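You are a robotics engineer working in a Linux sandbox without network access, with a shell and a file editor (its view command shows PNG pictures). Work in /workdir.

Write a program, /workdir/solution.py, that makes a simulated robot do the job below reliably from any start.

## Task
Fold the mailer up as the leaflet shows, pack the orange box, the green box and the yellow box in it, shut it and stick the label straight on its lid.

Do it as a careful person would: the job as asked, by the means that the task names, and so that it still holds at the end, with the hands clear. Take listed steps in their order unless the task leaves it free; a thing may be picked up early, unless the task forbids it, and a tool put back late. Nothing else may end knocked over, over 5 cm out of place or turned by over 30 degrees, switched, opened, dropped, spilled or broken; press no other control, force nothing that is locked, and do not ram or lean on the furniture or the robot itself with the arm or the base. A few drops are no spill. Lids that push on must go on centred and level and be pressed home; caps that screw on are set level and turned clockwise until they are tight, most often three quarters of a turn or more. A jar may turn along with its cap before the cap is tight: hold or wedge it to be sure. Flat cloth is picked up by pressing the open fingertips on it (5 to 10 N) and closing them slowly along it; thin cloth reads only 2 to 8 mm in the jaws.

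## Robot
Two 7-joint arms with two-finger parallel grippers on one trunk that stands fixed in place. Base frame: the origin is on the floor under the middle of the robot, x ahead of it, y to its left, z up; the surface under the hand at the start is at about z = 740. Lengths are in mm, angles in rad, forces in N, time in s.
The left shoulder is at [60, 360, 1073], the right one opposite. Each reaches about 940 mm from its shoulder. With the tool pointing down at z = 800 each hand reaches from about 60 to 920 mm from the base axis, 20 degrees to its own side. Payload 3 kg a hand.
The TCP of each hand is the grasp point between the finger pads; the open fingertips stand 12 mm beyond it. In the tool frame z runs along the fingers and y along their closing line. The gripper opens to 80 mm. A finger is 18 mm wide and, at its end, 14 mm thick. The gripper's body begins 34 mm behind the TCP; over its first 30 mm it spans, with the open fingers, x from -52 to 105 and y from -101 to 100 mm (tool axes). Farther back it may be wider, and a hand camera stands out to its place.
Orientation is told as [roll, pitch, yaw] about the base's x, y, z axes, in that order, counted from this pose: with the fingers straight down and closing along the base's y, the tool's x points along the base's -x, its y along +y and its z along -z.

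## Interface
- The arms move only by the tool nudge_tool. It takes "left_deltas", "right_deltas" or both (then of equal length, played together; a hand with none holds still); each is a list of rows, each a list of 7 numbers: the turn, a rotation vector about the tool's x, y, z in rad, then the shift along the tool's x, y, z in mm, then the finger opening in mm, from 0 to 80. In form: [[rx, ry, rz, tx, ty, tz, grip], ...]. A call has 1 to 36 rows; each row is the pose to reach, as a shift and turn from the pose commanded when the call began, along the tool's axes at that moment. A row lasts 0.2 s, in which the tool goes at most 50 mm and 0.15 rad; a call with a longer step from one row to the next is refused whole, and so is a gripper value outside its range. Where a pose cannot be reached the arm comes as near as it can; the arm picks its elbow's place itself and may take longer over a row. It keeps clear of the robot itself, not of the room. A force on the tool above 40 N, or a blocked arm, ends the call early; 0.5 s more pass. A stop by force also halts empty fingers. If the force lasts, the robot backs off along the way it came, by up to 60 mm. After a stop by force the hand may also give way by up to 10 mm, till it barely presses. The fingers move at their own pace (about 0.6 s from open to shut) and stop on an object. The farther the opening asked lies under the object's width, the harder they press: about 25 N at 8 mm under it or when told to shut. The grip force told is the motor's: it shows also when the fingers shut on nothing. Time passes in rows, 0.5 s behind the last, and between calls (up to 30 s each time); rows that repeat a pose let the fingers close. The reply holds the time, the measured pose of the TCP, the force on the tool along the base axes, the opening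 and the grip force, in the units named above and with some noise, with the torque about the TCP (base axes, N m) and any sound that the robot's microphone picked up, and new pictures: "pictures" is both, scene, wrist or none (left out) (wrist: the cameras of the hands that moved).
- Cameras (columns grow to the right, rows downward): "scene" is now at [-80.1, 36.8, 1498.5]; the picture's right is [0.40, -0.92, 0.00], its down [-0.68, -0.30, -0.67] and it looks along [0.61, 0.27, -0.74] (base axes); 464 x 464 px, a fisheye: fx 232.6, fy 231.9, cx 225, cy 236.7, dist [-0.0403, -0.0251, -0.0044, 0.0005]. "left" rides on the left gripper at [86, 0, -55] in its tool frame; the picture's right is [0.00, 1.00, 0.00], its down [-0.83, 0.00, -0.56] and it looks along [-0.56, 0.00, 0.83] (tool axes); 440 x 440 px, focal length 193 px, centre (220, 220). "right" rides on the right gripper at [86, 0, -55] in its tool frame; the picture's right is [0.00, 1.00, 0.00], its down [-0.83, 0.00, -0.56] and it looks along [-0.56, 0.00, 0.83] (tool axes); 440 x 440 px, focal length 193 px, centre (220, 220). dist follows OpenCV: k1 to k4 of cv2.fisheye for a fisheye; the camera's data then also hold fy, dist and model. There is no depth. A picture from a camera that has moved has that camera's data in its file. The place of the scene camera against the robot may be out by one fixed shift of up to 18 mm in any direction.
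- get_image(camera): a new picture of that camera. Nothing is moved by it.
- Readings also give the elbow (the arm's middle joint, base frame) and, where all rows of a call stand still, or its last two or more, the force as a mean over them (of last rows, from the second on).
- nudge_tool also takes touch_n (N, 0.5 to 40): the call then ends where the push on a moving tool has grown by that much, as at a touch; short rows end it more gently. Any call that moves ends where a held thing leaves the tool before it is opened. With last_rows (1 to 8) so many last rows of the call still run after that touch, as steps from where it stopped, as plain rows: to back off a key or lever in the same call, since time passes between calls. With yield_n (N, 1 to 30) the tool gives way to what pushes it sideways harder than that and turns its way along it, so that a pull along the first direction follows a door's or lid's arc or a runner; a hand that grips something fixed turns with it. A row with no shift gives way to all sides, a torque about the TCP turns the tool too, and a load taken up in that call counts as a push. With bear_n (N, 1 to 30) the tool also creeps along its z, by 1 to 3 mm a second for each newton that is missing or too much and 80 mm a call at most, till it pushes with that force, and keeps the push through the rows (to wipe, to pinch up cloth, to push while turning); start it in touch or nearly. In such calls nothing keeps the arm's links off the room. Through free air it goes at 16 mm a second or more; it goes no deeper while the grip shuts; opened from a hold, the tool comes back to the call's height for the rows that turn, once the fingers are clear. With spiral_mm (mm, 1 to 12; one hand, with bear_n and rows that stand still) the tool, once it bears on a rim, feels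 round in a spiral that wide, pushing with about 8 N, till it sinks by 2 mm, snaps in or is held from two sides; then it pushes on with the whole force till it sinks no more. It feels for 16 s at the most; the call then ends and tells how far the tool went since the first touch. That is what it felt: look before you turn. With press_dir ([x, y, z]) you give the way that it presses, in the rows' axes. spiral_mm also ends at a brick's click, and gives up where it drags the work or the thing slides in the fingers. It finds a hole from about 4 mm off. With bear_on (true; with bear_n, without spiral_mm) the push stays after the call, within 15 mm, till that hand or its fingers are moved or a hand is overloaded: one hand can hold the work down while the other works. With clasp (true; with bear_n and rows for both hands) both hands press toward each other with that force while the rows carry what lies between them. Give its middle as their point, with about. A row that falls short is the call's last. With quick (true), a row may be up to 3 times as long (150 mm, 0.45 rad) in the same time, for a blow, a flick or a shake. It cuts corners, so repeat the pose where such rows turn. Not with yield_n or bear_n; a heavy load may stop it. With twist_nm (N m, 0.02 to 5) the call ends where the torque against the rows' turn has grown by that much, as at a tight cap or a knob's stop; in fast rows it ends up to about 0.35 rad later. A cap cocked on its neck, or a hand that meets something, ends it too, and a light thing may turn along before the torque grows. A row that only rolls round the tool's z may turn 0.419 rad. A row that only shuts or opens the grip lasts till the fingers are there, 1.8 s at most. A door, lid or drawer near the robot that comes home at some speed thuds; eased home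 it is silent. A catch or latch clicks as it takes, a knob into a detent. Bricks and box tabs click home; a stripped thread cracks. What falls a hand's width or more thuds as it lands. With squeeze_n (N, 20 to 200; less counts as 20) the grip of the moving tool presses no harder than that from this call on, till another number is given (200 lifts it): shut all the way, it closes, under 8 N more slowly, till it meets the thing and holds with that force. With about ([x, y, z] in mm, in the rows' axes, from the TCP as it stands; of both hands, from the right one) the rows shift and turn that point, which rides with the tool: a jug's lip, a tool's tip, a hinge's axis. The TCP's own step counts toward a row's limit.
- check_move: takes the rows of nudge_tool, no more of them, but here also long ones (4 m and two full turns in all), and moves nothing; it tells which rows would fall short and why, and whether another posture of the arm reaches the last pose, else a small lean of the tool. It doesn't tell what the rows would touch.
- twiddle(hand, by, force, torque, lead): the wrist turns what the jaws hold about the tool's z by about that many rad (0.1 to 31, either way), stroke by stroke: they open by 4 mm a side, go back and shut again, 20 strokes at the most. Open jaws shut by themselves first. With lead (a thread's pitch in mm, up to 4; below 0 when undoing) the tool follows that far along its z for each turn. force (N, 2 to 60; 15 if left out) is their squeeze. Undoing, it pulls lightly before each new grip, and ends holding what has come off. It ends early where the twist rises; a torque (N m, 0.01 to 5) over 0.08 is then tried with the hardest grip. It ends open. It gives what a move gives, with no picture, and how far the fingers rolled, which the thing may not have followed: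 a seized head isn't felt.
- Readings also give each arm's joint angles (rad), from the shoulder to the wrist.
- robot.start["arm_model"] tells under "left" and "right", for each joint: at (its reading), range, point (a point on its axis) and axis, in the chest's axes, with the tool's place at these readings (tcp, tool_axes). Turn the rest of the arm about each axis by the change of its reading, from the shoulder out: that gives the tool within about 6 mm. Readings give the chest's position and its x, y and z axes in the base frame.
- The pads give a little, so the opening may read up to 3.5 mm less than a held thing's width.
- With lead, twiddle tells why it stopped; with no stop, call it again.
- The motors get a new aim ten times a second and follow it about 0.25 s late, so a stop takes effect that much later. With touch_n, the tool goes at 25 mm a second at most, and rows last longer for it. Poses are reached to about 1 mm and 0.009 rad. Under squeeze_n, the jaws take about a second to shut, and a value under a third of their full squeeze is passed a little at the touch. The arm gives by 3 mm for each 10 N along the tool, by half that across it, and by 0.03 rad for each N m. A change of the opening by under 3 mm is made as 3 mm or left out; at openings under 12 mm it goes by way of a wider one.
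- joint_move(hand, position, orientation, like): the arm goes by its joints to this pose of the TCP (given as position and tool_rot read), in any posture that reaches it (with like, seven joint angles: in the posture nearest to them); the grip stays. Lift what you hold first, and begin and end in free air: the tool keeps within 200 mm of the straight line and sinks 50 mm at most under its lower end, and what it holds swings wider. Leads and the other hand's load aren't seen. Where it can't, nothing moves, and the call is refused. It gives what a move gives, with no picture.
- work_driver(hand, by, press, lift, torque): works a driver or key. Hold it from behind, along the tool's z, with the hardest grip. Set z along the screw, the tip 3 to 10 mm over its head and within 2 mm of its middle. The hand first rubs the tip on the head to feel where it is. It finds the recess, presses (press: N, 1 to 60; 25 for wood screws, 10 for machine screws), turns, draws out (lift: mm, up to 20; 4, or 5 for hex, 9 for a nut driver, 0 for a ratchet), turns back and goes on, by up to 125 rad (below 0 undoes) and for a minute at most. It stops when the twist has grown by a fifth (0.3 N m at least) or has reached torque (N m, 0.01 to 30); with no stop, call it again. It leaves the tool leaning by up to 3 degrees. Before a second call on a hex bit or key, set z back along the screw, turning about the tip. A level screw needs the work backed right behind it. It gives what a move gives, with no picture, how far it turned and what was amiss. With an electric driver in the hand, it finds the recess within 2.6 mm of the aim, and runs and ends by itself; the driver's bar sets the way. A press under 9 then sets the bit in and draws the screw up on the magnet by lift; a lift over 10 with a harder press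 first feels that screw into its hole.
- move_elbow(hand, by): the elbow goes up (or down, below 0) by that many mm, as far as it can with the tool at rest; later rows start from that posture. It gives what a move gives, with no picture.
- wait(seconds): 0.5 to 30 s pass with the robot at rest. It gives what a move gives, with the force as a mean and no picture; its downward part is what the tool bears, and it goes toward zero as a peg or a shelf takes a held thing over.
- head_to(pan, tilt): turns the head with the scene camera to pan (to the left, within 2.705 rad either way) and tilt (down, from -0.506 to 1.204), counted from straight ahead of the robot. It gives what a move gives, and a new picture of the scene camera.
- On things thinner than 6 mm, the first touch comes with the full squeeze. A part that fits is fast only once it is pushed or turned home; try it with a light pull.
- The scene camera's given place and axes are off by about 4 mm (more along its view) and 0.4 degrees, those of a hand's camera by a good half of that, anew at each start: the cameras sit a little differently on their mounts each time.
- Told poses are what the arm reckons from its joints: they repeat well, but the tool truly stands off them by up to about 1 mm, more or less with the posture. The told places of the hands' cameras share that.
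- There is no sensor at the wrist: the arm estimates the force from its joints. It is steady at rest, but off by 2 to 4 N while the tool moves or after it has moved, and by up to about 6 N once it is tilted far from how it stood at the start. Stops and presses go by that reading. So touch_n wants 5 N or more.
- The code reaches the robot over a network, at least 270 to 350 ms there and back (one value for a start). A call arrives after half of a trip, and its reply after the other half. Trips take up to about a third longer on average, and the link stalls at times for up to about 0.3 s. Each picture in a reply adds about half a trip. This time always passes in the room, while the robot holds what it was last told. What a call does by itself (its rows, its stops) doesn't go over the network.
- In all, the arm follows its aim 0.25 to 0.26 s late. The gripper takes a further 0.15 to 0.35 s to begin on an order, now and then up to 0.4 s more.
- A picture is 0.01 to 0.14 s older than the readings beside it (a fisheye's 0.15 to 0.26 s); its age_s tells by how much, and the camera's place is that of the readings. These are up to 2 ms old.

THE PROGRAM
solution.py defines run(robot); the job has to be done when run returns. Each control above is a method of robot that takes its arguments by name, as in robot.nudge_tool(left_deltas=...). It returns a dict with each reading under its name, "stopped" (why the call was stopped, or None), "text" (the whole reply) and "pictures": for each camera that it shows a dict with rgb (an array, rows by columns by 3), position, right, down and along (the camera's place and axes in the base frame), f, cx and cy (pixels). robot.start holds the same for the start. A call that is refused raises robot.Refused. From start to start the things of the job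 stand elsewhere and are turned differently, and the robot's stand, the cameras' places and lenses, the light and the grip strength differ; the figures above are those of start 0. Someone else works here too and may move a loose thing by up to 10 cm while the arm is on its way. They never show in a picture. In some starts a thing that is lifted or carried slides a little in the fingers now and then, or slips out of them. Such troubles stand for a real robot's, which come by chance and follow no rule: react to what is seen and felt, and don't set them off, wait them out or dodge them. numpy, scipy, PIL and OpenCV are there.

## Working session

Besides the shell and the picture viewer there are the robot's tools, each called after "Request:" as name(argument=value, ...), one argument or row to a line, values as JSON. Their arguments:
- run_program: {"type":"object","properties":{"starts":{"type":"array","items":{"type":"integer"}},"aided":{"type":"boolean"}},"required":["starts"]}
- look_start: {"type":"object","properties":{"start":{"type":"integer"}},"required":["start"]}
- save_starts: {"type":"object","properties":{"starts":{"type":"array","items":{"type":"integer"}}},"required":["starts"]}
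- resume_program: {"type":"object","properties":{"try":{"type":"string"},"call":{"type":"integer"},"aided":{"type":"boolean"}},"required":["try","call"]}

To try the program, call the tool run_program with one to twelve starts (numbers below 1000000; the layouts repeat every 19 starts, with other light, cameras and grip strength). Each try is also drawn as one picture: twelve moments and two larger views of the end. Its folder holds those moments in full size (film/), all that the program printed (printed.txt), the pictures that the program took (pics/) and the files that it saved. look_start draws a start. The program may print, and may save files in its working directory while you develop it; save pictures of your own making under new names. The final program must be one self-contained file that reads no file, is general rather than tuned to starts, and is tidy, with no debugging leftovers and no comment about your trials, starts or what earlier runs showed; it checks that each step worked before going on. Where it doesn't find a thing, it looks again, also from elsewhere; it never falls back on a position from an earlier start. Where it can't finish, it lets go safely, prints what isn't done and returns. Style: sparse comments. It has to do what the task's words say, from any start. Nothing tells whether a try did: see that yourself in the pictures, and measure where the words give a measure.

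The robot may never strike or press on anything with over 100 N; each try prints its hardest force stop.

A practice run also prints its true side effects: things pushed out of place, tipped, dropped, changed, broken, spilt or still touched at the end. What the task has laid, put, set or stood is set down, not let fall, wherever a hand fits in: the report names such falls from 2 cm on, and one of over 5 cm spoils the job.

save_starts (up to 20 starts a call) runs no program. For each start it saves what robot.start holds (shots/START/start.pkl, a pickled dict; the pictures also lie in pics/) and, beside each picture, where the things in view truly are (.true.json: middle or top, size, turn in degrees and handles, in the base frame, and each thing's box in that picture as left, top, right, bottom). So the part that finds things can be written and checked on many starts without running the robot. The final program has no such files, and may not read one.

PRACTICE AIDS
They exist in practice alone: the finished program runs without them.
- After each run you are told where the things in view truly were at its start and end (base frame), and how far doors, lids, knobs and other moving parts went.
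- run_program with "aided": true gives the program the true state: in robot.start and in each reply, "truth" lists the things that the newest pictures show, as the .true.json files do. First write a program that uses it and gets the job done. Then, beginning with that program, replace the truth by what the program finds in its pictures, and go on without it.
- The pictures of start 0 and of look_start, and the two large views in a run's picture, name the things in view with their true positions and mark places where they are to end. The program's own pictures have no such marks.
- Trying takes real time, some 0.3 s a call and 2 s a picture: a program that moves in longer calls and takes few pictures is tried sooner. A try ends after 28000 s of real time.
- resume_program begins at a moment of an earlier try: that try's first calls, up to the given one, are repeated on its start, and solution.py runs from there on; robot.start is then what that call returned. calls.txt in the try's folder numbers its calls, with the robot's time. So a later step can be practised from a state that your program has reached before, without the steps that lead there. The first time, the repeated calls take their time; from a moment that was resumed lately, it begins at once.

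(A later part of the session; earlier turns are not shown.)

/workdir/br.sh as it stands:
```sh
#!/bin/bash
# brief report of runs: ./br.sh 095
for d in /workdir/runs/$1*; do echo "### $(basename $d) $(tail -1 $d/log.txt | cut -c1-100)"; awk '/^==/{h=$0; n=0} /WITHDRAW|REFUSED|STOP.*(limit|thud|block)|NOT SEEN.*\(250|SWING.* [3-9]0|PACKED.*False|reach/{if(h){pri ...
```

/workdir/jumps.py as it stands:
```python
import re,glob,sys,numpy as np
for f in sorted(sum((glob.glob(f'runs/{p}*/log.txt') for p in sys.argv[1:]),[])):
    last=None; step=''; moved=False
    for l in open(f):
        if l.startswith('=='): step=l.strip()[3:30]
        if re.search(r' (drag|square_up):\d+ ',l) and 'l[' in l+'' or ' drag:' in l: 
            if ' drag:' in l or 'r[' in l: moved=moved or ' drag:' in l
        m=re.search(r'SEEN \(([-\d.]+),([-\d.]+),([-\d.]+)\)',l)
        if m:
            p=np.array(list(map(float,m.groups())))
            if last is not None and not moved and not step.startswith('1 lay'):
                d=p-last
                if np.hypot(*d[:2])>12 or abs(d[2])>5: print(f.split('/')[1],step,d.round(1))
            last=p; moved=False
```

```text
truly, at the start (base frame, mm): mailer middle [550.0, 70.0, 741.0], turned -55.0 degrees; orange box middle [550.0, -244.0, 756.0], turned -86.0 degrees; mailer inside top [553.0, 73.0, 743.0], turned -55.0 degrees; green box middle [634.0, -243.0, 756.0], turned -93.0 degrees; yellow box middle [718.0, -242.0, 756.0], turned -87.0 degrees; label middle [663.0, 475.0, 815.0], turned -93.0 degrees; mailer left back ear middle [557.0, 226.0, 741.0], turned to 0.0 degrees (shut 90.0, open 0.0); service kit board middle [635.0, -243.0, 744.0], turned -89.0 degrees; mailer left outer wall middle [471.0, 180.0, 741.0], turned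 to 0.0 degrees (shut 90.0, open 0.0); mailer back wall middle [629.0, 127.0, 741.0], turned to -0.0 degrees (shut 90.0, open 0.0); mailer left wall top middle [448.0, 213.0, 741.0], turned to 0.0 degrees (shut 90.0, open 0.0); mailer left lid wing middle [642.0, 276.0, 741.0], turned to 0.0 degrees (shut 90.0, open 0.0); mailer left inner wall middle [425.0, 245.0, 741.0], turned to 0.0 degrees (shut 90.0, open 0.0); mailer lid middle [708.0, 183.0, 741.0], turned to -0.0 degrees (shut 90.0, open 0.0); mailer left front ear middle [400.0, 114.0, 741.0], turned to -0.0 degrees (shut 90.0, open 0.0); mailer front wall middle [470.0, 14.0, 741.0], turned to 0.0 degrees (shut 90.0, open 0.0)
truly, at the end (base frame, mm): label middle [476.0, 130.0, 814.0], turned -82.0 degrees; service kit board middle [635.0, -243.0, 744.0], turned -89.0 degrees; mailer left wall top middle [465.0, 225.0, 815.0], turned to 78.8 degrees (shut 90.0, open 0.0); mailer right wall top middle [492.0, 36.0, 814.0], turned to 93.7 degrees (shut 90.0, open 0.0); label feeder middle [690.0, 474.0, 777.0], turned -93.0 degrees; mailer left outer wall middle [464.0, 228.0, 778.0], turned to 89.7 degrees (shut 90.0, open 0.0); mailer right outer wall middle [492.0, 33.0, 778.0], turned to 89.6 degrees (shut 90.0, open 0.0); mailer left lid wing middle [467.0, 217.0, 785.0], turned to 89.6 degrees (shut 90.0, open 0.0); mailer left inner wall middle [465.0, 221.0, 780.0], turned to 100.6 degrees (shut 90.0, open 0.0); mailer right inner wall middle [491.0, 40.0, 778.0], turned to 85.7 degrees (shut 90.0, open 0.0); mailer lid middle [479.0, 131.0, 812.0], turned to 91.5 degrees (shut 90.0, open 0.0); mailer back wall middle [539.0, 139.0, 778.0], turned to 90.7 degrees (shut 90.0, open 0.0); mailer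 front wall middle [417.0, 122.0, 778.0], turned to 89.4 degrees (shut 90.0, open 0.0)
truly, parts that move: mailer left back ear turns from 90 (shut) to 0 (open) degrees: 0 at the start, -19 to 149.5 on the way, 89.6 at the end; mailer left outer wall turns from 90 (shut) to 0 (open) degrees: 0 at the start, -0.9 to 90.5 on the way, 89.7 at the end; mailer back wall turns from 90 (shut) to 0 (open) degrees: -0 at the start, -0 to 144.4 on the way, 90.7 at the end; mailer left wall top turns from 90 (shut) to 0 (open) degrees: 0 at the start, -0.9 to 82.8 on the way, 78.8 at the end; mailer left lid wing turns from 90 (shut) to 0 (open) degrees: 0 at the start, -1.6 to 155.2 on the way, 89.6 at the end; mailer left inner wall turns from 90 (shut) to 0 (open) degrees: 0 at the start, 0 to 134.6 on the way, 100.6 at the end; mailer lid turns from 90 (shut) to 0 (open) degrees: -0 at the start, -3.4 to 91.5 on the way, 91.5 at the end; mailer left front ear turns from 90 (shut) to 0 (open) degrees: -0 at the start, -48.8 to 147.1 on the way, 89.6 at the end
done

start 68: the program ran to its end; ended at 1081 s after 311 calls; force stops 0; side effects: none; picture: runs/114_start68/film.png
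truly, at the start (base frame, mm): mailer middle [569.0, -42.0, 741.0], turned -61.0 degrees; orange box middle [620.0, -495.0, 756.0], turned 28.0 degrees; mailer inside top [572.0, -40.0, 743.0], turned -61.0 degrees; green box middle [584.0, -419.0, 756.0], turned 21.0 degrees; yellow box middle [548.0, -343.0, 756.0], turned 27.0 degrees; label middle [651.0, 325.0, 815.0], turned -71.0 degrees; mailer left back ear middle [593.0, 112.0, 741.0], turned to 0.0 degrees (shut 90.0, open 0.0); mailer left wall top middle [483.0, 110.0, 741.0], turned to 0.0 degrees (shut 90.0, open 0.0); mailer left outer wall middle [502.0, 75.0, 741.0], turned to 0.0 degrees (shut 90.0, open 0.0); mailer left inner wall middle [464.0, 144.0, 741.0], turned to 0.0 degrees (shut 90.0, open 0.0); mailer left lid wing middle [682.0, 153.0, 741.0], turned to 0.0 degrees (shut 90.0, open 0.0); mailer back wall middle [654.0, 6.0, 741.0], turned to -0.0 degrees (shut 90.0, open 0.0); mailer right front ear middle [545.0, -197.0, 741.0], turned to -0.0 degrees (shut 90.0, open 0.0); mailer left front ear middle [424.0, 17.0, 741.0], turned to -0.0 degrees (shut 90.0, open 0.0); service kit board middle [584.0, -418.0, 744.0], turned 25.0 degrees; label feeder middle [676.0, 333.0, 777.0], turned -71.0 degrees
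truly, at the end (base frame, mm): label middle [490.0, 2.0, 814.0], turned -89.0 degrees; service kit board middle [573.0, -422.0, 744.0], turned 30.0 degrees; label feeder middle [676.0, 333.0, 777.0], turned -71.0 degrees; mailer left wall top middle [487.0, 97.0, 814.0], turned to 91.9 degrees (shut 90.0, open 0.0); mailer right wall top middle [489.0, -93.0, 815.0], turned to 79.8 degrees (shut 90.0, open 0.0); mailer left outer wall middle [487.0, 100.0, 778.0], turned to 89.6 degrees (shut 90.0, open 0.0); mailer right outer wall middle [489.0, -97.0, 778.0], turned to 89.7 degrees (shut 90.0, open 0.0); mailer left lid wing middle [488.0, 89.0, 785.0], turned to 90.5 degrees (shut 90.0, open 0.0); mailer left inner wall middle [487.0, 93.0, 778.0], turned to 87.5 degrees (shut 90.0, open 0.0); mailer right inner wall middle [489.0, -90.0, 780.0], turned to 99.6 degrees (shut 90.0, open 0.0); mailer lid middle [488.0, 2.0, 812.0], turned to 91.5 degrees (shut 90.0, open 0.0); mailer back wall middle [549.0, 3.0, 778.0], turned to 90.7 degrees (shut 90.0, open 0.0); mailer front wall middle [426.0, 1.0, 778.0], turned to 89.4 degrees (shut 90.0, open 0.0)
truly, parts that move: mailer left back ear turns from 90 (shut) to 0 (open) degrees: 0 at the start, -18.8 to 146.5 on the way, 89.6 at the end; mailer left wall top turns from 90 (shut) to 0 (open) degrees: 0 at the start, -1 to 94.2 on the way, 91.9 at the end; mailer left outer wall turns from 90 (shut) to 0 (open) degrees: 0 at the start, -0.5 to 90.4 on the way, 89.6 at the end; mailer left inner wall turns from 90 (shut) to 0 (open) degrees: 0 at the start, 0 to 134.5 on the way, 87.5 at the end; mailer left lid wing turns from 90 (shut) to 0 (open) degrees: 0 at the start, 0 to 155.3 on the way, 90.5 at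 the end; mailer back wall turns from 90 (shut) to 0 (open) degrees: -0 at the start, -0 to 144.3 on the way, 90.7 at the end; mailer right front ear turns from 90 (shut) to 0 (open) degrees: -0 at the start, -43.3 to 153.2 on the way, 89.6 at the end; mailer left front ear turns from 90 (shut) to 0 (open) degrees: -0 at the start, -43.3 to 152 on the way, 89.6 at the end
done

start 69: the program ran to its end; ended at 1065 s after 307 calls; force stops 0; side effects: none; picture: runs/114_start69/film.png
truly, at the start (base frame, mm): mailer middle [383.0, -130.0, 741.0], turned -106.0 degrees; orange box middle [579.0, -443.0, 756.0], turned 115.0 degrees; mailer inside top [387.0, -131.0, 743.0], turned -106.0 degrees; green box middle [501.0, -474.0, 756.0], turned 108.0 degrees; yellow box middle [423.0, -505.0, 756.0], turned 114.0 degrees; label middle [508.0, 277.0, 815.0], turned -85.0 degrees; service kit board middle [500.0, -475.0, 744.0], turned 112.0 degrees; mailer left back ear middle [510.0, -39.0, 741.0], turned to 0.0 degrees (shut 90.0, open 0.0); mailer right inner wall middle [323.0, -335.0, 741.0], turned to 0.0 degrees (shut 90.0, open 0.0); mailer right back ear middle [441.0, -275.0, 741.0], turned to 0.0 degrees (shut 90.0, open 0.0); mailer left outer wall middle [421.0, 0.0, 741.0], turned to 0.0 degrees (shut 90.0, open 0.0); mailer right wall top middle [334.0, -297.0, 741.0], turned to 0.0 degrees (shut 90.0, open 0.0); mailer left wall top middle [432.0, 38.0, 741.0], turned to 0.0 degrees (shut 90.0, open 0.0); mailer right lid wing middle [537.0, -294.0, 741.0], turned to 0.0 degrees (shut 90.0, open 0.0); mailer back wall middle [477.0, -157.0, 741.0], turned to -0.0 degrees (shut 90.0, open 0.0); mailer right outer wall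 middle [345.0, -259.0, 741.0], turned to 0.0 degrees (shut 90.0, open 0.0)
truly, at the end (base frame, mm): label middle [425.0, -133.0, 814.0], turned -87.0 degrees; mailer right wall top middle [428.0, -228.0, 815.0], turned to 84.1 degrees (shut 90.0, open 0.0); mailer right lid wing middle [429.0, -219.0, 785.0], turned to 90.6 degrees (shut 90.0, open 0.0); mailer right outer wall middle [428.0, -231.0, 778.0], turned to 89.7 degrees (shut 90.0, open 0.0); mailer right inner wall middle [428.0, -224.0, 779.0], turned to 95.3 degrees (shut 90.0, open 0.0); label feeder middle [534.0, 280.0, 777.0], turned -85.0 degrees; mailer lid middle [424.0, -133.0, 812.0], turned to 91.5 degrees (shut 90.0, open 0.0); service kit board middle [500.0, -475.0, 744.0], turned 112.0 degrees; mailer back wall middle [485.0, -130.0, 778.0], turned to 90.7 degrees (shut 90.0, open 0.0); mailer front wall middle [362.0, -136.0, 778.0], turned to 89.4 degrees (shut 90.0, open 0.0); mailer left wall top middle [419.0, -38.0, 815.0], turned to 77.7 degrees (shut 90.0, open 0.0); mailer left lid wing middle [421.0, -46.0, 785.0], turned to 90.1 degrees (shut 90.0, open 0.0); mailer left outer wall middle [419.0, -34.0, 778.0], turned to 89.7 degrees (shut 90.0, open 0.0); mailer left inner wall middle [419.0, -41.0, 780.0], turned to 101.6 degrees (shut 90.0, open 0.0)
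truly, parts that move: mailer left back ear turns from 90 (shut) to 0 (open) degrees: 0 at the start, -17.9 to 147.8 on the way, 89.6 at the end; mailer right inner wall turns from 90 (shut) to 0 (open) degrees: 0 at the start, 0 to 135.9 on the way, 95.3 at the end; mailer right back ear turns from 90 (shut) to 0 (open) degrees: 0 at the start, -17.9 to 148.3 on the way, 89.6 at the end; mailer left outer wall turns from 90 (shut) to 0 (open) degrees: 0 at the start, -0.7 to 90.4 on the way, 89.7 at the end; mailer right wall top turns from 90 (shut) to 0 (open) degrees: 0 at the start, -1 to 85.2 on the way, 84.1 at the end; mailer left wall top turns from 90 (shut) to 0 (open) degrees: 0 at the start, -1 to 81.1 on the way, 77.7 at the end; mailer right lid wing turns from 90 (shut) to 0 (open) degrees: 0 at the start, -2.8 to 156.1 on the way, 90.6 at the end; mailer back wall turns from 90 (shut) to 0 (open) degrees: -0 at the start, -0 to 144 on the way, 90.7 at the end
done

start 70: the program ran to its end; ended at 1043 s after 301 calls; force stops 0; side effects: none; picture: runs/114_start70/film.png
truly, at the start (base frame, mm): mailer middle [548.0, 58.0, 741.0], turned -111.0 degrees; orange box middle [532.0, -319.0, 756.0], turned -99.0 degrees; mailer inside top [551.0, 57.0, 743.0], turned -111.0 degrees; green box middle [614.0, -337.0, 756.0], turned -106.0 degrees; yellow box middle [696.0, -354.0, 756.0], turned -100.0 degrees; label middle [664.0, 386.0, 815.0], turned -103.0 degrees; service kit board middle [615.0, -337.0, 744.0], turned -102.0 degrees; mailer left outer wall middle [597.0, 184.0, 741.0], turned to 0.0 degrees (shut 90.0, open 0.0); mailer left wall top middle [611.0, 221.0, 741.0], turned to 0.0 degrees (shut 90.0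, open 0.0); mailer left inner wall middle [625.0, 258.0, 741.0], turned to 0.0 degrees (shut 90.0, open 0.0); mailer left front ear middle [502.0, 208.0, 741.0], turned to -0.0 degrees (shut 90.0, open 0.0); mailer left back ear middle [682.0, 138.0, 741.0], turned to 0.0 degrees (shut 90.0, open 0.0); mailer front wall middle [457.0, 94.0, 741.0], turned to 0.0 degrees (shut 90.0, open 0.0); mailer back wall middle [639.0, 23.0, 741.0], turned to -0.0 degrees (shut 90.0, open 0.0); label feeder middle [689.0, 380.0, 777.0], turned -103.0 degrees; mailer left lid wing middle [770.0, 95.0, 741.0], turned to 0.0 degrees (shut 90.0, open 0.0)
truly, at the end (base frame, mm): label middle [481.0, 59.0, 814.0], turned -86.0 degrees; service kit board middle [615.0, -337.0, 744.0], turned -102.0 degrees; label feeder middle [689.0, 380.0, 777.0], turned -103.0 degrees; mailer left wall top middle [474.0, 156.0, 814.0], turned to 92.5 degrees (shut 90.0, open 0.0); mailer right wall top middle [489.0, -33.0, 815.0], turned to 79.6 degrees (shut 90.0, open 0.0); mailer left outer wall middle [474.0, 160.0, 778.0], turned to 89.6 degrees (shut 90.0, open 0.0); mailer left lid wing middle [477.0, 148.0, 785.0], turned to 91.0 degrees (shut 90.0, open 0.0); mailer right outer wall middle [489.0, -37.0, 778.0], turned to 89.7 degrees (shut 90.0, open 0.0); mailer left inner wall middle [475.0, 153.0, 778.0], turned to 86.9 degrees (shut 90.0, open 0.0); mailer right inner wall middle [488.0, -30.0, 780.0], turned to 99.7 degrees (shut 90.0, open 0.0); mailer lid middle [482.0, 61.0, 812.0], turned to 91.5 degrees (shut 90.0, open 0.0); mailer back wall middle [542.0, 66.0, 778.0], turned to 90.7 degrees (shut 90.0, open 0.0); mailer front wall middle [420.0, 57.0, 778.0], turned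 to 89.4 degrees (shut 90.0, open 0.0)
truly, parts that move: mailer left outer wall turns from 90 (shut) to 0 (open) degrees: 0 at the start, -0.7 to 90.4 on the way, 89.6 at the end; mailer left wall top turns from 90 (shut) to 0 (open) degrees: 0 at the start, -1.1 to 94.8 on the way, 92.5 at the end; mailer left inner wall turns from 90 (shut) to 0 (open) degrees: 0 at the start, 0 to 132.8 on the way, 86.9 at the end; mailer left front ear turns from 90 (shut) to 0 (open) degrees: -0 at the start, -46.9 to 150.5 on the way, 89.6 at the end; mailer left back ear turns from 90 (shut) to 0 (open) degrees: 0 at the start, -17.7 to 145 on the way, 89.6 at the end; mailer front wall turns from 90 (shut) to 0 (open) degrees: 0 at the start, 0 to 151.8 on the way, 89.4 at the end; mailer back wall turns from 90 (shut) to 0 (open) degrees: -0 at the start, -0 to 143.9 on the way, 90.7 at the end; mailer left lid wing turns from 90 (shut) to 0 (open) degrees: 0 at the start, -1.5 to 156.2 on the way, 91 at the end
done

start 71: the program ran to its end; ended at 1062 s after 308 calls; force stops 2, the hardest at 43 N; side effects: none; picture: runs/114_start71/film.png
truly, at the start (base frame, mm): mailer middle [508.0, -35.0, 741.0], turned -110.0 degrees; orange box middle [547.0, -487.0, 756.0], turned -61.0 degrees; mailer inside top [511.0, -37.0, 743.0], turned -110.0 degrees; green box middle [623.0, -450.0, 756.0], turned -68.0 degrees; yellow box middle [698.0, -413.0, 756.0], turned -62.0 degrees; label middle [601.0, 272.0, 815.0], turned -74.0 degrees; label feeder middle [626.0, 279.0, 777.0], turned -74.0 degrees; mailer left back ear middle [641.0, 46.0, 741.0], turned to 0.0 degrees (shut 90.0, open 0.0); mailer left inner wall middle [582.0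, 165.0, 741.0], turned to 0.0 degrees (shut 90.0, open 0.0); mailer left wall top middle [568.0, 129.0, 741.0], turned to 0.0 degrees (shut 90.0, open 0.0); mailer left outer wall middle [555.0, 91.0, 741.0], turned to 0.0 degrees (shut 90.0, open 0.0); mailer left lid wing middle [730.0, 4.0, 741.0], turned to 0.0 degrees (shut 90.0, open 0.0); service kit board middle [623.0, -450.0, 744.0], turned -64.0 degrees; mailer back wall middle [600.0, -69.0, 741.0], turned to -0.0 degrees (shut 90.0, open 0.0); mailer left front ear middle [460.0, 113.0, 741.0], turned to -0.0 degrees (shut 90.0, open 0.0); mailer lid middle [690.0, -103.0, 741.0], turned to -0.0 degrees (shut 90.0, open 0.0)
truly, at the end (base frame, mm): label middle [476.0, -127.0, 814.0], turned -77.0 degrees; mailer left wall top middle [458.0, -33.0, 815.0], turned to 79.9 degrees (shut 90.0, open 0.0); mailer left lid wing middle [461.0, -41.0, 785.0], turned to 89.7 degrees (shut 90.0, open 0.0); mailer left outer wall middle [458.0, -30.0, 778.0], turned to 89.7 degrees (shut 90.0, open 0.0); mailer left inner wall middle [459.0, -37.0, 780.0], turned to 99.4 degrees (shut 90.0, open 0.0); mailer lid middle [478.0, -126.0, 812.0], turned to 91.5 degrees (shut 90.0, open 0.0); service kit board middle [623.0, -450.0, 744.0], turned -64.0 degrees; mailer back wall middle [538.0, -114.0, 778.0], turned to 90.7 degrees (shut 90.0, open 0.0); mailer front wall middle [417.0, -139.0, 778.0], turned to 89.4 degrees (shut 90.0, open 0.0); label feeder middle [626.0, 279.0, 777.0], turned -74.0 degrees; mailer right wall top middle [497.0, -220.0, 815.0], turned to 80.2 degrees (shut 90.0, open 0.0); mailer right outer wall middle [498.0, -223.0, 778.0], turned to 89.7 degrees (shut 90.0, open 0.0); mailer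 right inner wall middle [497.0, -216.0, 780.0], turned to 99.2 degrees (shut 90.0, open 0.0)
truly, parts that move: mailer left back ear turns from 90 (shut) to 0 (open) degrees: 0 at the start, -19.8 to 148.8 on the way, 89.6 at the end; mailer left inner wall turns from 90 (shut) to 0 (open) degrees: 0 at the start, 0 to 134.4 on the way, 99.4 at the end; mailer left wall top turns from 90 (shut) to 0 (open) degrees: 0 at the start, -1.1 to 82.7 on the way, 79.9 at the end; mailer left outer wall turns from 90 (shut) to 0 (open) degrees: 0 at the start, -0.7 to 90.4 on the way, 89.7 at the end; mailer left lid wing turns from 90 (shut) to 0 (open) degrees: 0 at the start, -1.5 to 154.6 on the way, 89.7 at the end; mailer back wall turns from 90 (shut) to 0 (open) degrees: -0 at the start, -0 to 144.7 on the way, 90.7 at the end; mailer left front ear turns from 90 (shut) to 0 (open) degrees: -0 at the start, -47 to 143.8 on the way, 89.6 at the end; mailer lid turns from 90 (shut) to 0 (open) degrees: -0 at the start, -3.3 to 91.5 on the way, 91.5 at the end
done

start 72: the program ran to its end; ended at 1006 s after 290 calls; force stops 0; side effects: none; picture: runs/114_start72/film.png
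truly, at the start (base frame, mm): mailer middle [575.0, -66.0, 741.0], turned -57.0 degrees; orange box middle [749.0, -385.0, 756.0], turned 89.0 degrees; mailer inside top [578.0, -64.0, 743.0], turned -57.0 degrees; green box middle [665.0, -380.0, 756.0], turned 82.0 degrees; yellow box middle [581.0, -374.0, 756.0], turned 88.0 degrees; label middle [658.0, 339.0, 815.0], turned -90.0 degrees; mailer right front ear middle [562.0, -221.0, 741.0], turned to -0.0 degrees (shut 90.0, open 0.0); mailer left front ear middle [427.0, -17.0, 741.0], turned to -0.0 degrees (shut 90.0, open 0.0); mailer left wall top middle [479.0, 80.0, 741.0], turned to 0.0 degrees (shut 90.0, open 0.0); mailer left inner wall middle [457.0, 113.0, 741.0], turned to 0.0 degrees (shut 90.0, open 0.0); mailer left outer wall middle [501.0, 47.0, 741.0], turned to 0.0 degrees (shut 90.0, open 0.0); service kit board middle [664.0, -380.0, 744.0], turned 86.0 degrees; mailer front wall middle [493.0, -120.0, 741.0], turned to 0.0 degrees (shut 90.0, open 0.0); mailer right outer wall middle [649.0, -179.0, 741.0], turned to 0.0 degrees (shut 90.0, open 0.0); mailer right wall top middle [671.0, -212.0, 741.0], turned to 0.0 degrees (shut 90.0, open 0.0); mailer left back ear middle [588.0, 90.0, 741.0], turned to 0.0 degrees (shut 90.0, open 0.0)
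truly, at the end (base frame, mm): label middle [480.0, -23.0, 814.0], turned -80.0 degrees; service kit board middle [664.0, -380.0, 744.0], turned 86.0 degrees; mailer left wall top middle [464.0, 71.0, 815.0], turned to 78.2 degrees (shut 90.0, open 0.0); mailer right wall top middle [497.0, -117.0, 815.0], turned to 81.5 degrees (shut 90.0, open 0.0); label feeder middle [684.0, 339.0, 777.0], turned -90.0 degrees; mailer left outer wall middle [463.0, 74.0, 778.0], turned to 89.7 degrees (shut 90.0, open 0.0); mailer right outer wall middle [497.0, -120.0, 778.0], turned to 89.7 degrees (shut 90.0, open 0.0); mailer left inner wall middle [464.0, 67.0, 780.0], turned to 101.2 degrees (shut 90.0, open 0.0); mailer left lid wing middle [467.0, 63.0, 785.0], turned to 89.9 degrees (shut 90.0, open 0.0); mailer right inner wall middle [496.0, -113.0, 780.0], turned to 97.9 degrees (shut 90.0, open 0.0); mailer lid middle [481.0, -23.0, 812.0], turned to 91.5 degrees (shut 90.0, open 0.0); mailer back wall middle [540.0, -12.0, 778.0], turned to 90.7 degrees (shut 90.0, open 0.0); mailer front wall middle [419.0, -34.0, 778.0], turned to 89.4 degrees (shut 90.0, open 0.0)
truly, parts that move: mailer right front ear turns from 90 (shut) to 0 (open) degrees: -0 at the start, -39.7 to 150.1 on the way, 89.6 at the end; mailer left front ear turns from 90 (shut) to 0 (open) degrees: -0 at the start, -39.7 to 150.9 on the way, 89.6 at the end; mailer left wall top turns from 90 (shut) to 0 (open) degrees: 0 at the start, -0.9 to 81.5 on the way, 78.2 at the end; mailer left inner wall turns from 90 (shut) to 0 (open) degrees: 0 at the start, 0 to 133.3 on the way, 101.2 at the end; mailer left outer wall turns from 90 (shut) to 0 (open) degrees: 0 at the start, -0.1 to 90.4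 on the way, 89.7 at the end; mailer front wall turns from 90 (shut) to 0 (open) degrees: 0 at the start, 0 to 151.2 on the way, 89.4 at the end; mailer right outer wall turns from 90 (shut) to 0 (open) degrees: 0 at the start, -2.4 to 90.4 on the way, 89.7 at the end; mailer right wall top turns from 90 (shut) to 0 (open) degrees: 0 at the start, -1 to 81.9 on the way, 81.5 at the end
done

start 73: the program ran to its end; ended at 1034 s after 305 calls; force stops 0; side effects: none; picture: runs/114_start73/film.png
truly, at the start (base frame, mm): mailer middle [466.0, 105.0, 741.0], turned -108.0 degrees; orange box middle [459.0, -298.0, 756.0], turned -60.0 degrees; mailer inside top [470.0, 104.0, 743.0], turned -108.0 degrees; green box middle [533.0, -259.0, 756.0], turned -67.0 degrees; yellow box middle [608.0, -221.0, 756.0], turned -61.0 degrees; label middle [607.0, 449.0, 815.0], turned -100.0 degrees; mailer left outer wall middle [508.0, 234.0, 741.0], turned to 0.0 degrees (shut 90.0, open 0.0); mailer left wall top middle [520.0, 272.0, 741.0], turned to 0.0 degrees (shut 90.0, open 0.0); mailer left inner wall middle [533.0, 309.0, 741.0], turned to 0.0 degrees (shut 90.0, open 0.0); mailer left front ear middle [412.0, 252.0, 741.0], turned to -0.0 degrees (shut 90.0, open 0.0); mailer left back ear middle [596.0, 192.0, 741.0], turned to 0.0 degrees (shut 90.0, open 0.0); mailer front wall middle [373.0, 136.0, 741.0], turned to 0.0 degrees (shut 90.0, open 0.0); mailer back wall middle [560.0, 75.0, 741.0], turned to -0.0 degrees (shut 90.0, open 0.0); service kit board middle [534.0, -259.0, 744.0], turned -63.0 degrees; label feeder middle [632.0, 444.0, 777.0], turned -100.0 degrees; mailer left lid wing middle [687.0, 154.0, 741.0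], turned to 0.0 degrees (shut 90.0, open 0.0)
truly, at the end (base frame, mm): label middle [450.0, 82.0, 814.0], turned -84.0 degrees; service kit board middle [534.0, -259.0, 744.0], turned -63.0 degrees; label feeder middle [632.0, 444.0, 777.0], turned -100.0 degrees; mailer left wall top middle [439.0, 179.0, 815.0], turned to 79.8 degrees (shut 90.0, open 0.0); mailer right wall top middle [459.0, -10.0, 815.0], turned to 86.3 degrees (shut 90.0, open 0.0); mailer left outer wall middle [438.0, 182.0, 778.0], turned to 89.7 degrees (shut 90.0, open 0.0); mailer right outer wall middle [459.0, -13.0, 778.0], turned to 89.6 degrees (shut 90.0, open 0.0); mailer left inner wall middle [439.0, 175.0, 780.0], turned to 99.5 degrees (shut 90.0, open 0.0); mailer left lid wing middle [441.0, 171.0, 785.0], turned to 90.3 degrees (shut 90.0, open 0.0); mailer right inner wall middle [458.0, -6.0, 779.0], turned to 93.1 degrees (shut 90.0, open 0.0); mailer lid middle [449.0, 85.0, 812.0], turned to 91.5 degrees (shut 90.0, open 0.0); mailer back wall middle [509.0, 91.0, 778.0], turned to 90.7 degrees (shut 90.0, open 0.0); mailer front wall middle [387.0, 78.0, 778.0], turned to 89.4 degrees (shut 90.0, open 0.0)
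truly, parts that move: mailer left outer wall turns from 90 (shut) to 0 (open) degrees: 0 at the start, -0.9 to 90.4 on the way, 89.7 at the end; mailer left wall top turns from 90 (shut) to 0 (open) degrees: 0 at the start, -1.3 to 82.3 on the way, 79.8 at the end; mailer left inner wall turns from 90 (shut) to 0 (open) degrees: 0 at the start, -0.1 to 134.2 on the way, 99.5 at the end; mailer left front ear turns from 90 (shut) to 0 (open) degrees: -0 at the start, -48.6 to 148.4 on the way, 89.6 at the end; mailer left back ear turns from 90 (shut) to 0 (open) degrees: 0 at the start, -18.9 to 145.3 on the way, 89.6 at the end; mailer front wall turns from 90 (shut) to 0 (open) degrees: 0 at the start, 0 to 152.2 on the way, 89.4 at the end; mailer back wall turns from 90 (shut) to 0 (open) degrees: -0 at the start, -0 to 144.4 on the way, 90.7 at the end; mailer left lid wing turns from 90 (shut) to 0 (open) degrees: 0 at the start, -1.4 to 154.7 on the way, 90.3 at the end
done

start 74: the program ran to its end; ended at 1096 s after 319 calls; force stops 0; side effects: none; picture: runs/114_start74/film.png
truly, at the start (base frame, mm): mailer middle [444.0, 102.0, 741.0], turned -114.0 degrees; orange box middle [624.0, -317.0, 756.0], turned 86.0 degrees; mailer inside top [448.0, 100.0, 743.0], turned -114.0 degrees; green box middle [540.0, -308.0, 756.0], turned 79.0 degrees; yellow box middle [457.0, -298.0, 756.0], turned 85.0 degrees; label middle [558.0, 428.0, 815.0], turned -85.0 degrees; mailer left back ear middle [582.0, 175.0, 741.0], turned to 0.0 degrees (shut 90.0, open 0.0); mailer left inner wall middle [531.0, 298.0, 741.0], turned to 0.0 degrees (shut 90.0, open 0.0); mailer left wall top middle [515.0, 262.0, 741.0], turned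 to 0.0 degrees (shut 90.0, open 0.0); service kit board middle [539.0, -308.0, 744.0], turned 83.0 degrees; mailer left outer wall middle [499.0, 225.0, 741.0], turned to 0.0 degrees (shut 90.0, open 0.0); mailer left lid wing middle [668.0, 128.0, 741.0], turned to 0.0 degrees (shut 90.0, open 0.0); label feeder middle [584.0, 431.0, 777.0], turned -85.0 degrees; mailer right lid wing middle [576.0, -81.0, 741.0], turned to 0.0 degrees (shut 90.0, open 0.0); mailer back wall middle [534.0, 62.0, 741.0], turned to -0.0 degrees (shut 90.0, open 0.0); mailer right back ear middle [483.0, -49.0, 741.0], turned to 0.0 degrees (shut 90.0, open 0.0)
truly, at the end (base frame, mm): label middle [481.0, 69.0, 814.0], turned -88.0 degrees; label feeder middle [584.0, 431.0, 777.0], turned -85.0 degrees; service kit board middle [539.0, -308.0, 744.0], turned 83.0 degrees; mailer left wall top middle [477.0, 166.0, 814.0], turned to 91.0 degrees (shut 90.0, open 0.0); mailer right wall top middle [485.0, -25.0, 815.0], turned to 81.3 degrees (shut 90.0, open 0.0); mailer left outer wall middle [477.0, 169.0, 778.0], turned to 89.6 degrees (shut 90.0, open 0.0); mailer right outer wall middle [485.0, -28.0, 778.0], turned to 89.7 degrees (shut 90.0, open 0.0); mailer left lid wing middle [479.0, 157.0, 785.0], turned to 90.7 degrees (shut 90.0, open 0.0); mailer left inner wall middle [477.0, 162.0, 778.0], turned to 88.4 degrees (shut 90.0, open 0.0); mailer right inner wall middle [484.0, -21.0, 780.0], turned to 98.1 degrees (shut 90.0, open 0.0); mailer lid middle [481.0, 71.0, 812.0], turned to 91.5 degrees (shut 90.0, open 0.0); mailer back wall middle [542.0, 73.0, 778.0], turned to 90.7 degrees (shut 90.0, open 0.0); mailer front wall middle [419.0, 68.0, 778.0], turned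 to 89.4 degrees (shut 90.0, open 0.0)
truly, parts that move: mailer left back ear turns from 90 (shut) to 0 (open) degrees: 0 at the start, -17 to 142.7 on the way, 89.6 at the end; mailer left inner wall turns from 90 (shut) to 0 (open) degrees: 0 at the start, 0 to 131.9 on the way, 88.4 at the end; mailer left wall top turns from 90 (shut) to 0 (open) degrees: 0 at the start, -1 to 93.3 on the way, 91 at the end; mailer left outer wall turns from 90 (shut) to 0 (open) degrees: 0 at the start, -0.5 to 90.4 on the way, 89.6 at the end; mailer left lid wing turns from 90 (shut) to 0 (open) degrees: 0 at the start, -1.4 to 154.8 on the way, 90.7 at the end; mailer right lid wing turns from 90 (shut) to 0 (open) degrees: 0 at the start, -2.9 to 153.8 on the way, 89.6 at the end; mailer back wall turns from 90 (shut) to 0 (open) degrees: -0 at the start, -0 to 143.6 on the way, 90.7 at the end; mailer right back ear turns from 90 (shut) to 0 (open) degrees: 0 at the start, -17 to 145.5 on the way, 89.6 at the end
done

start 75: the program ran to its end; ended at 1083 s after 313 calls; force stops 1, the hardest at 40 N; side effects: none; picture: runs/114_start75/film.png
truly, at the start (base frame, mm): mailer middle [458.0, -22.0, 741.0], turned -111.0 degrees; orange box middle [477.0, -478.0, 756.0], turned -51.0 degrees; mailer inside top [462.0, -24.0, 743.0], turned -111.0 degrees; green box middle [544.0, -428.0, 756.0], turned -58.0 degrees; yellow box middle [612.0, -379.0, 756.0], turned -52.0 degrees; label middle [531.0, 312.0, 815.0], turned -85.0 degrees; mailer left lid wing middle [681.0, 16.0, 741.0], turned to 0.0 degrees (shut 90.0, open 0.0); mailer left back ear middle [592.0, 58.0, 741.0], turned to 0.0 degrees (shut 90.0, open 0.0); mailer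 lid middle [640.0, -91.0, 741.0], turned to -0.0 degrees (shut 90.0, open 0.0); mailer back wall middle [550.0, -57.0, 741.0], turned to -0.0 degrees (shut 90.0, open 0.0); service kit board middle [545.0, -428.0, 744.0], turned -54.0 degrees; mailer tuck flap middle [727.0, -124.0, 741.0], turned to -0.0 degrees (shut 90.0, open 0.0); mailer left outer wall middle [506.0, 104.0, 741.0], turned to 0.0 degrees (shut 90.0, open 0.0); mailer left wall top middle [520.0, 141.0, 741.0], turned to 0.0 degrees (shut 90.0, open 0.0); mailer leaflet middle [933.0, -18.0, 873.0], turned -102.0 degrees; mailer left inner wall middle [534.0, 178.0, 741.0], turned to 0.0 degrees (shut 90.0, open 0.0)
truly, at the end (base frame, mm): label middle [445.0, -112.0, 814.0], turned -85.0 degrees; mailer left wall top middle [439.0, -16.0, 815.0], turned to 79.4 degrees (shut 90.0, open 0.0); mailer left lid wing middle [441.0, -24.0, 785.0], turned to 90.5 degrees (shut 90.0, open 0.0); mailer left outer wall middle [439.0, -13.0, 778.0], turned to 89.7 degrees (shut 90.0, open 0.0); mailer left inner wall middle [439.0, -20.0, 780.0], turned to 99.9 degrees (shut 90.0, open 0.0); mailer lid middle [448.0, -111.0, 812.0], turned to 91.5 degrees (shut 90.0, open 0.0); service kit board middle [545.0, -428.0, 744.0], turned -54.0 degrees; mailer front wall middle [385.0, -116.0, 778.0], turned to 89.4 degrees (shut 90.0, open 0.0); label feeder middle [556.0, 315.0, 777.0], turned -85.0 degrees; mailer right wall top middle [455.0, -206.0, 814.0], turned to 93.7 degrees (shut 90.0, open 0.0); mailer right outer wall middle [456.0, -209.0, 778.0], turned to 89.6 degrees (shut 90.0, open 0.0); mailer right inner wall middle [455.0, -202.0, 778.0], turned to 85.7 degrees (shut 90.0, open 0.0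)
truly, parts that move: mailer left lid wing turns from 90 (shut) to 0 (open) degrees: 0 at the start, -0.4 to 155.5 on the way, 90.5 at the end; mailer left back ear turns from 90 (shut) to 0 (open) degrees: 0 at the start, -18.9 to 146.2 on the way, 89.6 at the end; mailer lid turns from 90 (shut) to 0 (open) degrees: -0 at the start, -2.8 to 91.5 on the way, 91.5 at the end; mailer back wall turns from 90 (shut) to 0 (open) degrees: -0 at the start, -0 to 144.4 on the way, 90.7 at the end; mailer tuck flap turns from 90 (shut) to 0 (open) degrees: -0 at the start, -1.2 to 113.5 on the way, 88.5 at the end; mailer left outer wall turns from 90 (shut) to 0 (open) degrees: 0 at the start, -0.6 to 90.4 on the way, 89.7 at the end; mailer left wall top turns from 90 (shut) to 0 (open) degrees: 0 at the start, -1 to 82.3 on the way, 79.4 at the end; mailer left inner wall turns from 90 (shut) to 0 (open) degrees: 0 at the start, 0 to 134.4 on the way, 99.9 at the end
done
```

```bash
cd /workdir && ./br.sh 114 200; python3 jumps.py 114 | head -50
```

```text
### 114_start64 DONE
### 114_start65 DONE
### 114_start66 DONE
== 10 fold and lock the right wall call 186
208 t=703 latch_wall:1142  r[6] e=1.0,2.9,-0.4 w=18.5 g=22 rF=0,2,4 STOP row 2 (left hand): F 40 N 
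### 114_start67 DONE
== 4 raise the back wall call 28
41 t=149 raise_back:1005  r[36] e=171.2,-19.3,-43.3 w=0.0 STOP row 5 (left hand): F 40 N 
== 10 fold and lock the right wall call 151
177 t=617 latch_wall:1152  r[12] e=1.9,1.2,15.7 w=12.6 g=29 STOP row 12 (right hand): F 40 N 
179 t=621 latch_wall:1152  r[12] e=1.5,1.6,14.4 w=12.9 g=31 STOP row 12 (right hand): F 41 N 
   WITHDRAW row 12 (right hand): the force on the tool passed fold_wall:1075 latch_wall:1152
### 114_start68 DONE
== 11 pack the orange box call 196
203 t=699 pack:1242  r[14] e=2.1,-3.9,0.4 w=12.2 STOP row 13 (right hand): the held thing left the tool; the commanded pose is now th heard: thud
   WITHDRAW row 13 (right hand): the held thing left the tool pack:1242 peek:792 fly:724
   PACKED orange False (array([  15., -207.,    8.]), 4.0, 0)
### 114_start69 DONE
### 114_start70 DONE
### 114_start71 DONE
== 10 fold and lock the right wall call 145
171 t=608 latch_wall:1152  r[12] e=2.2,1.1,15.2 w=12.5 g=28 STOP row 12 (right hand): F 43 N 
173 t=612 latch_wall:1152  r[12] e=1.1,-0.5,14.5 w=13.0 g=30 STOP row 12 (right hand): F 41 N 
   WITHDRAW row 12 (right hand): the force on the tool passed fold_wall:1075 latch_wall:1152
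### 114_start72 DONE
### 114_start73 DONE
### 114_start74 DONE
### 114_start75 DONE
== 10 fold and lock the right wall call 172
194 t=680 latch_wall:1142  lF=-0,7,8 r[6] e=0.4,1.9,0.8 w=9.6 g=16 rF=2,-9,-0 STOP row 3 (left hand): F 40 N 
114_start64 17 shut the lid call 252 [-14.9   4.6   8.2]
114_start65 17 shut the lid call 244 [-15.6   5.9   8.5]
114_start67 17 shut the lid call 279 [-17.    3.8   8.9]
114_start71 17 shut the lid call 266 [-22.6   9.   12.2]
114_start72 17 shut the lid call 246 [-17.1   6.1   9.2]
114_start73 17 shut the lid call 261 [-10.    3.1   5.6]
```

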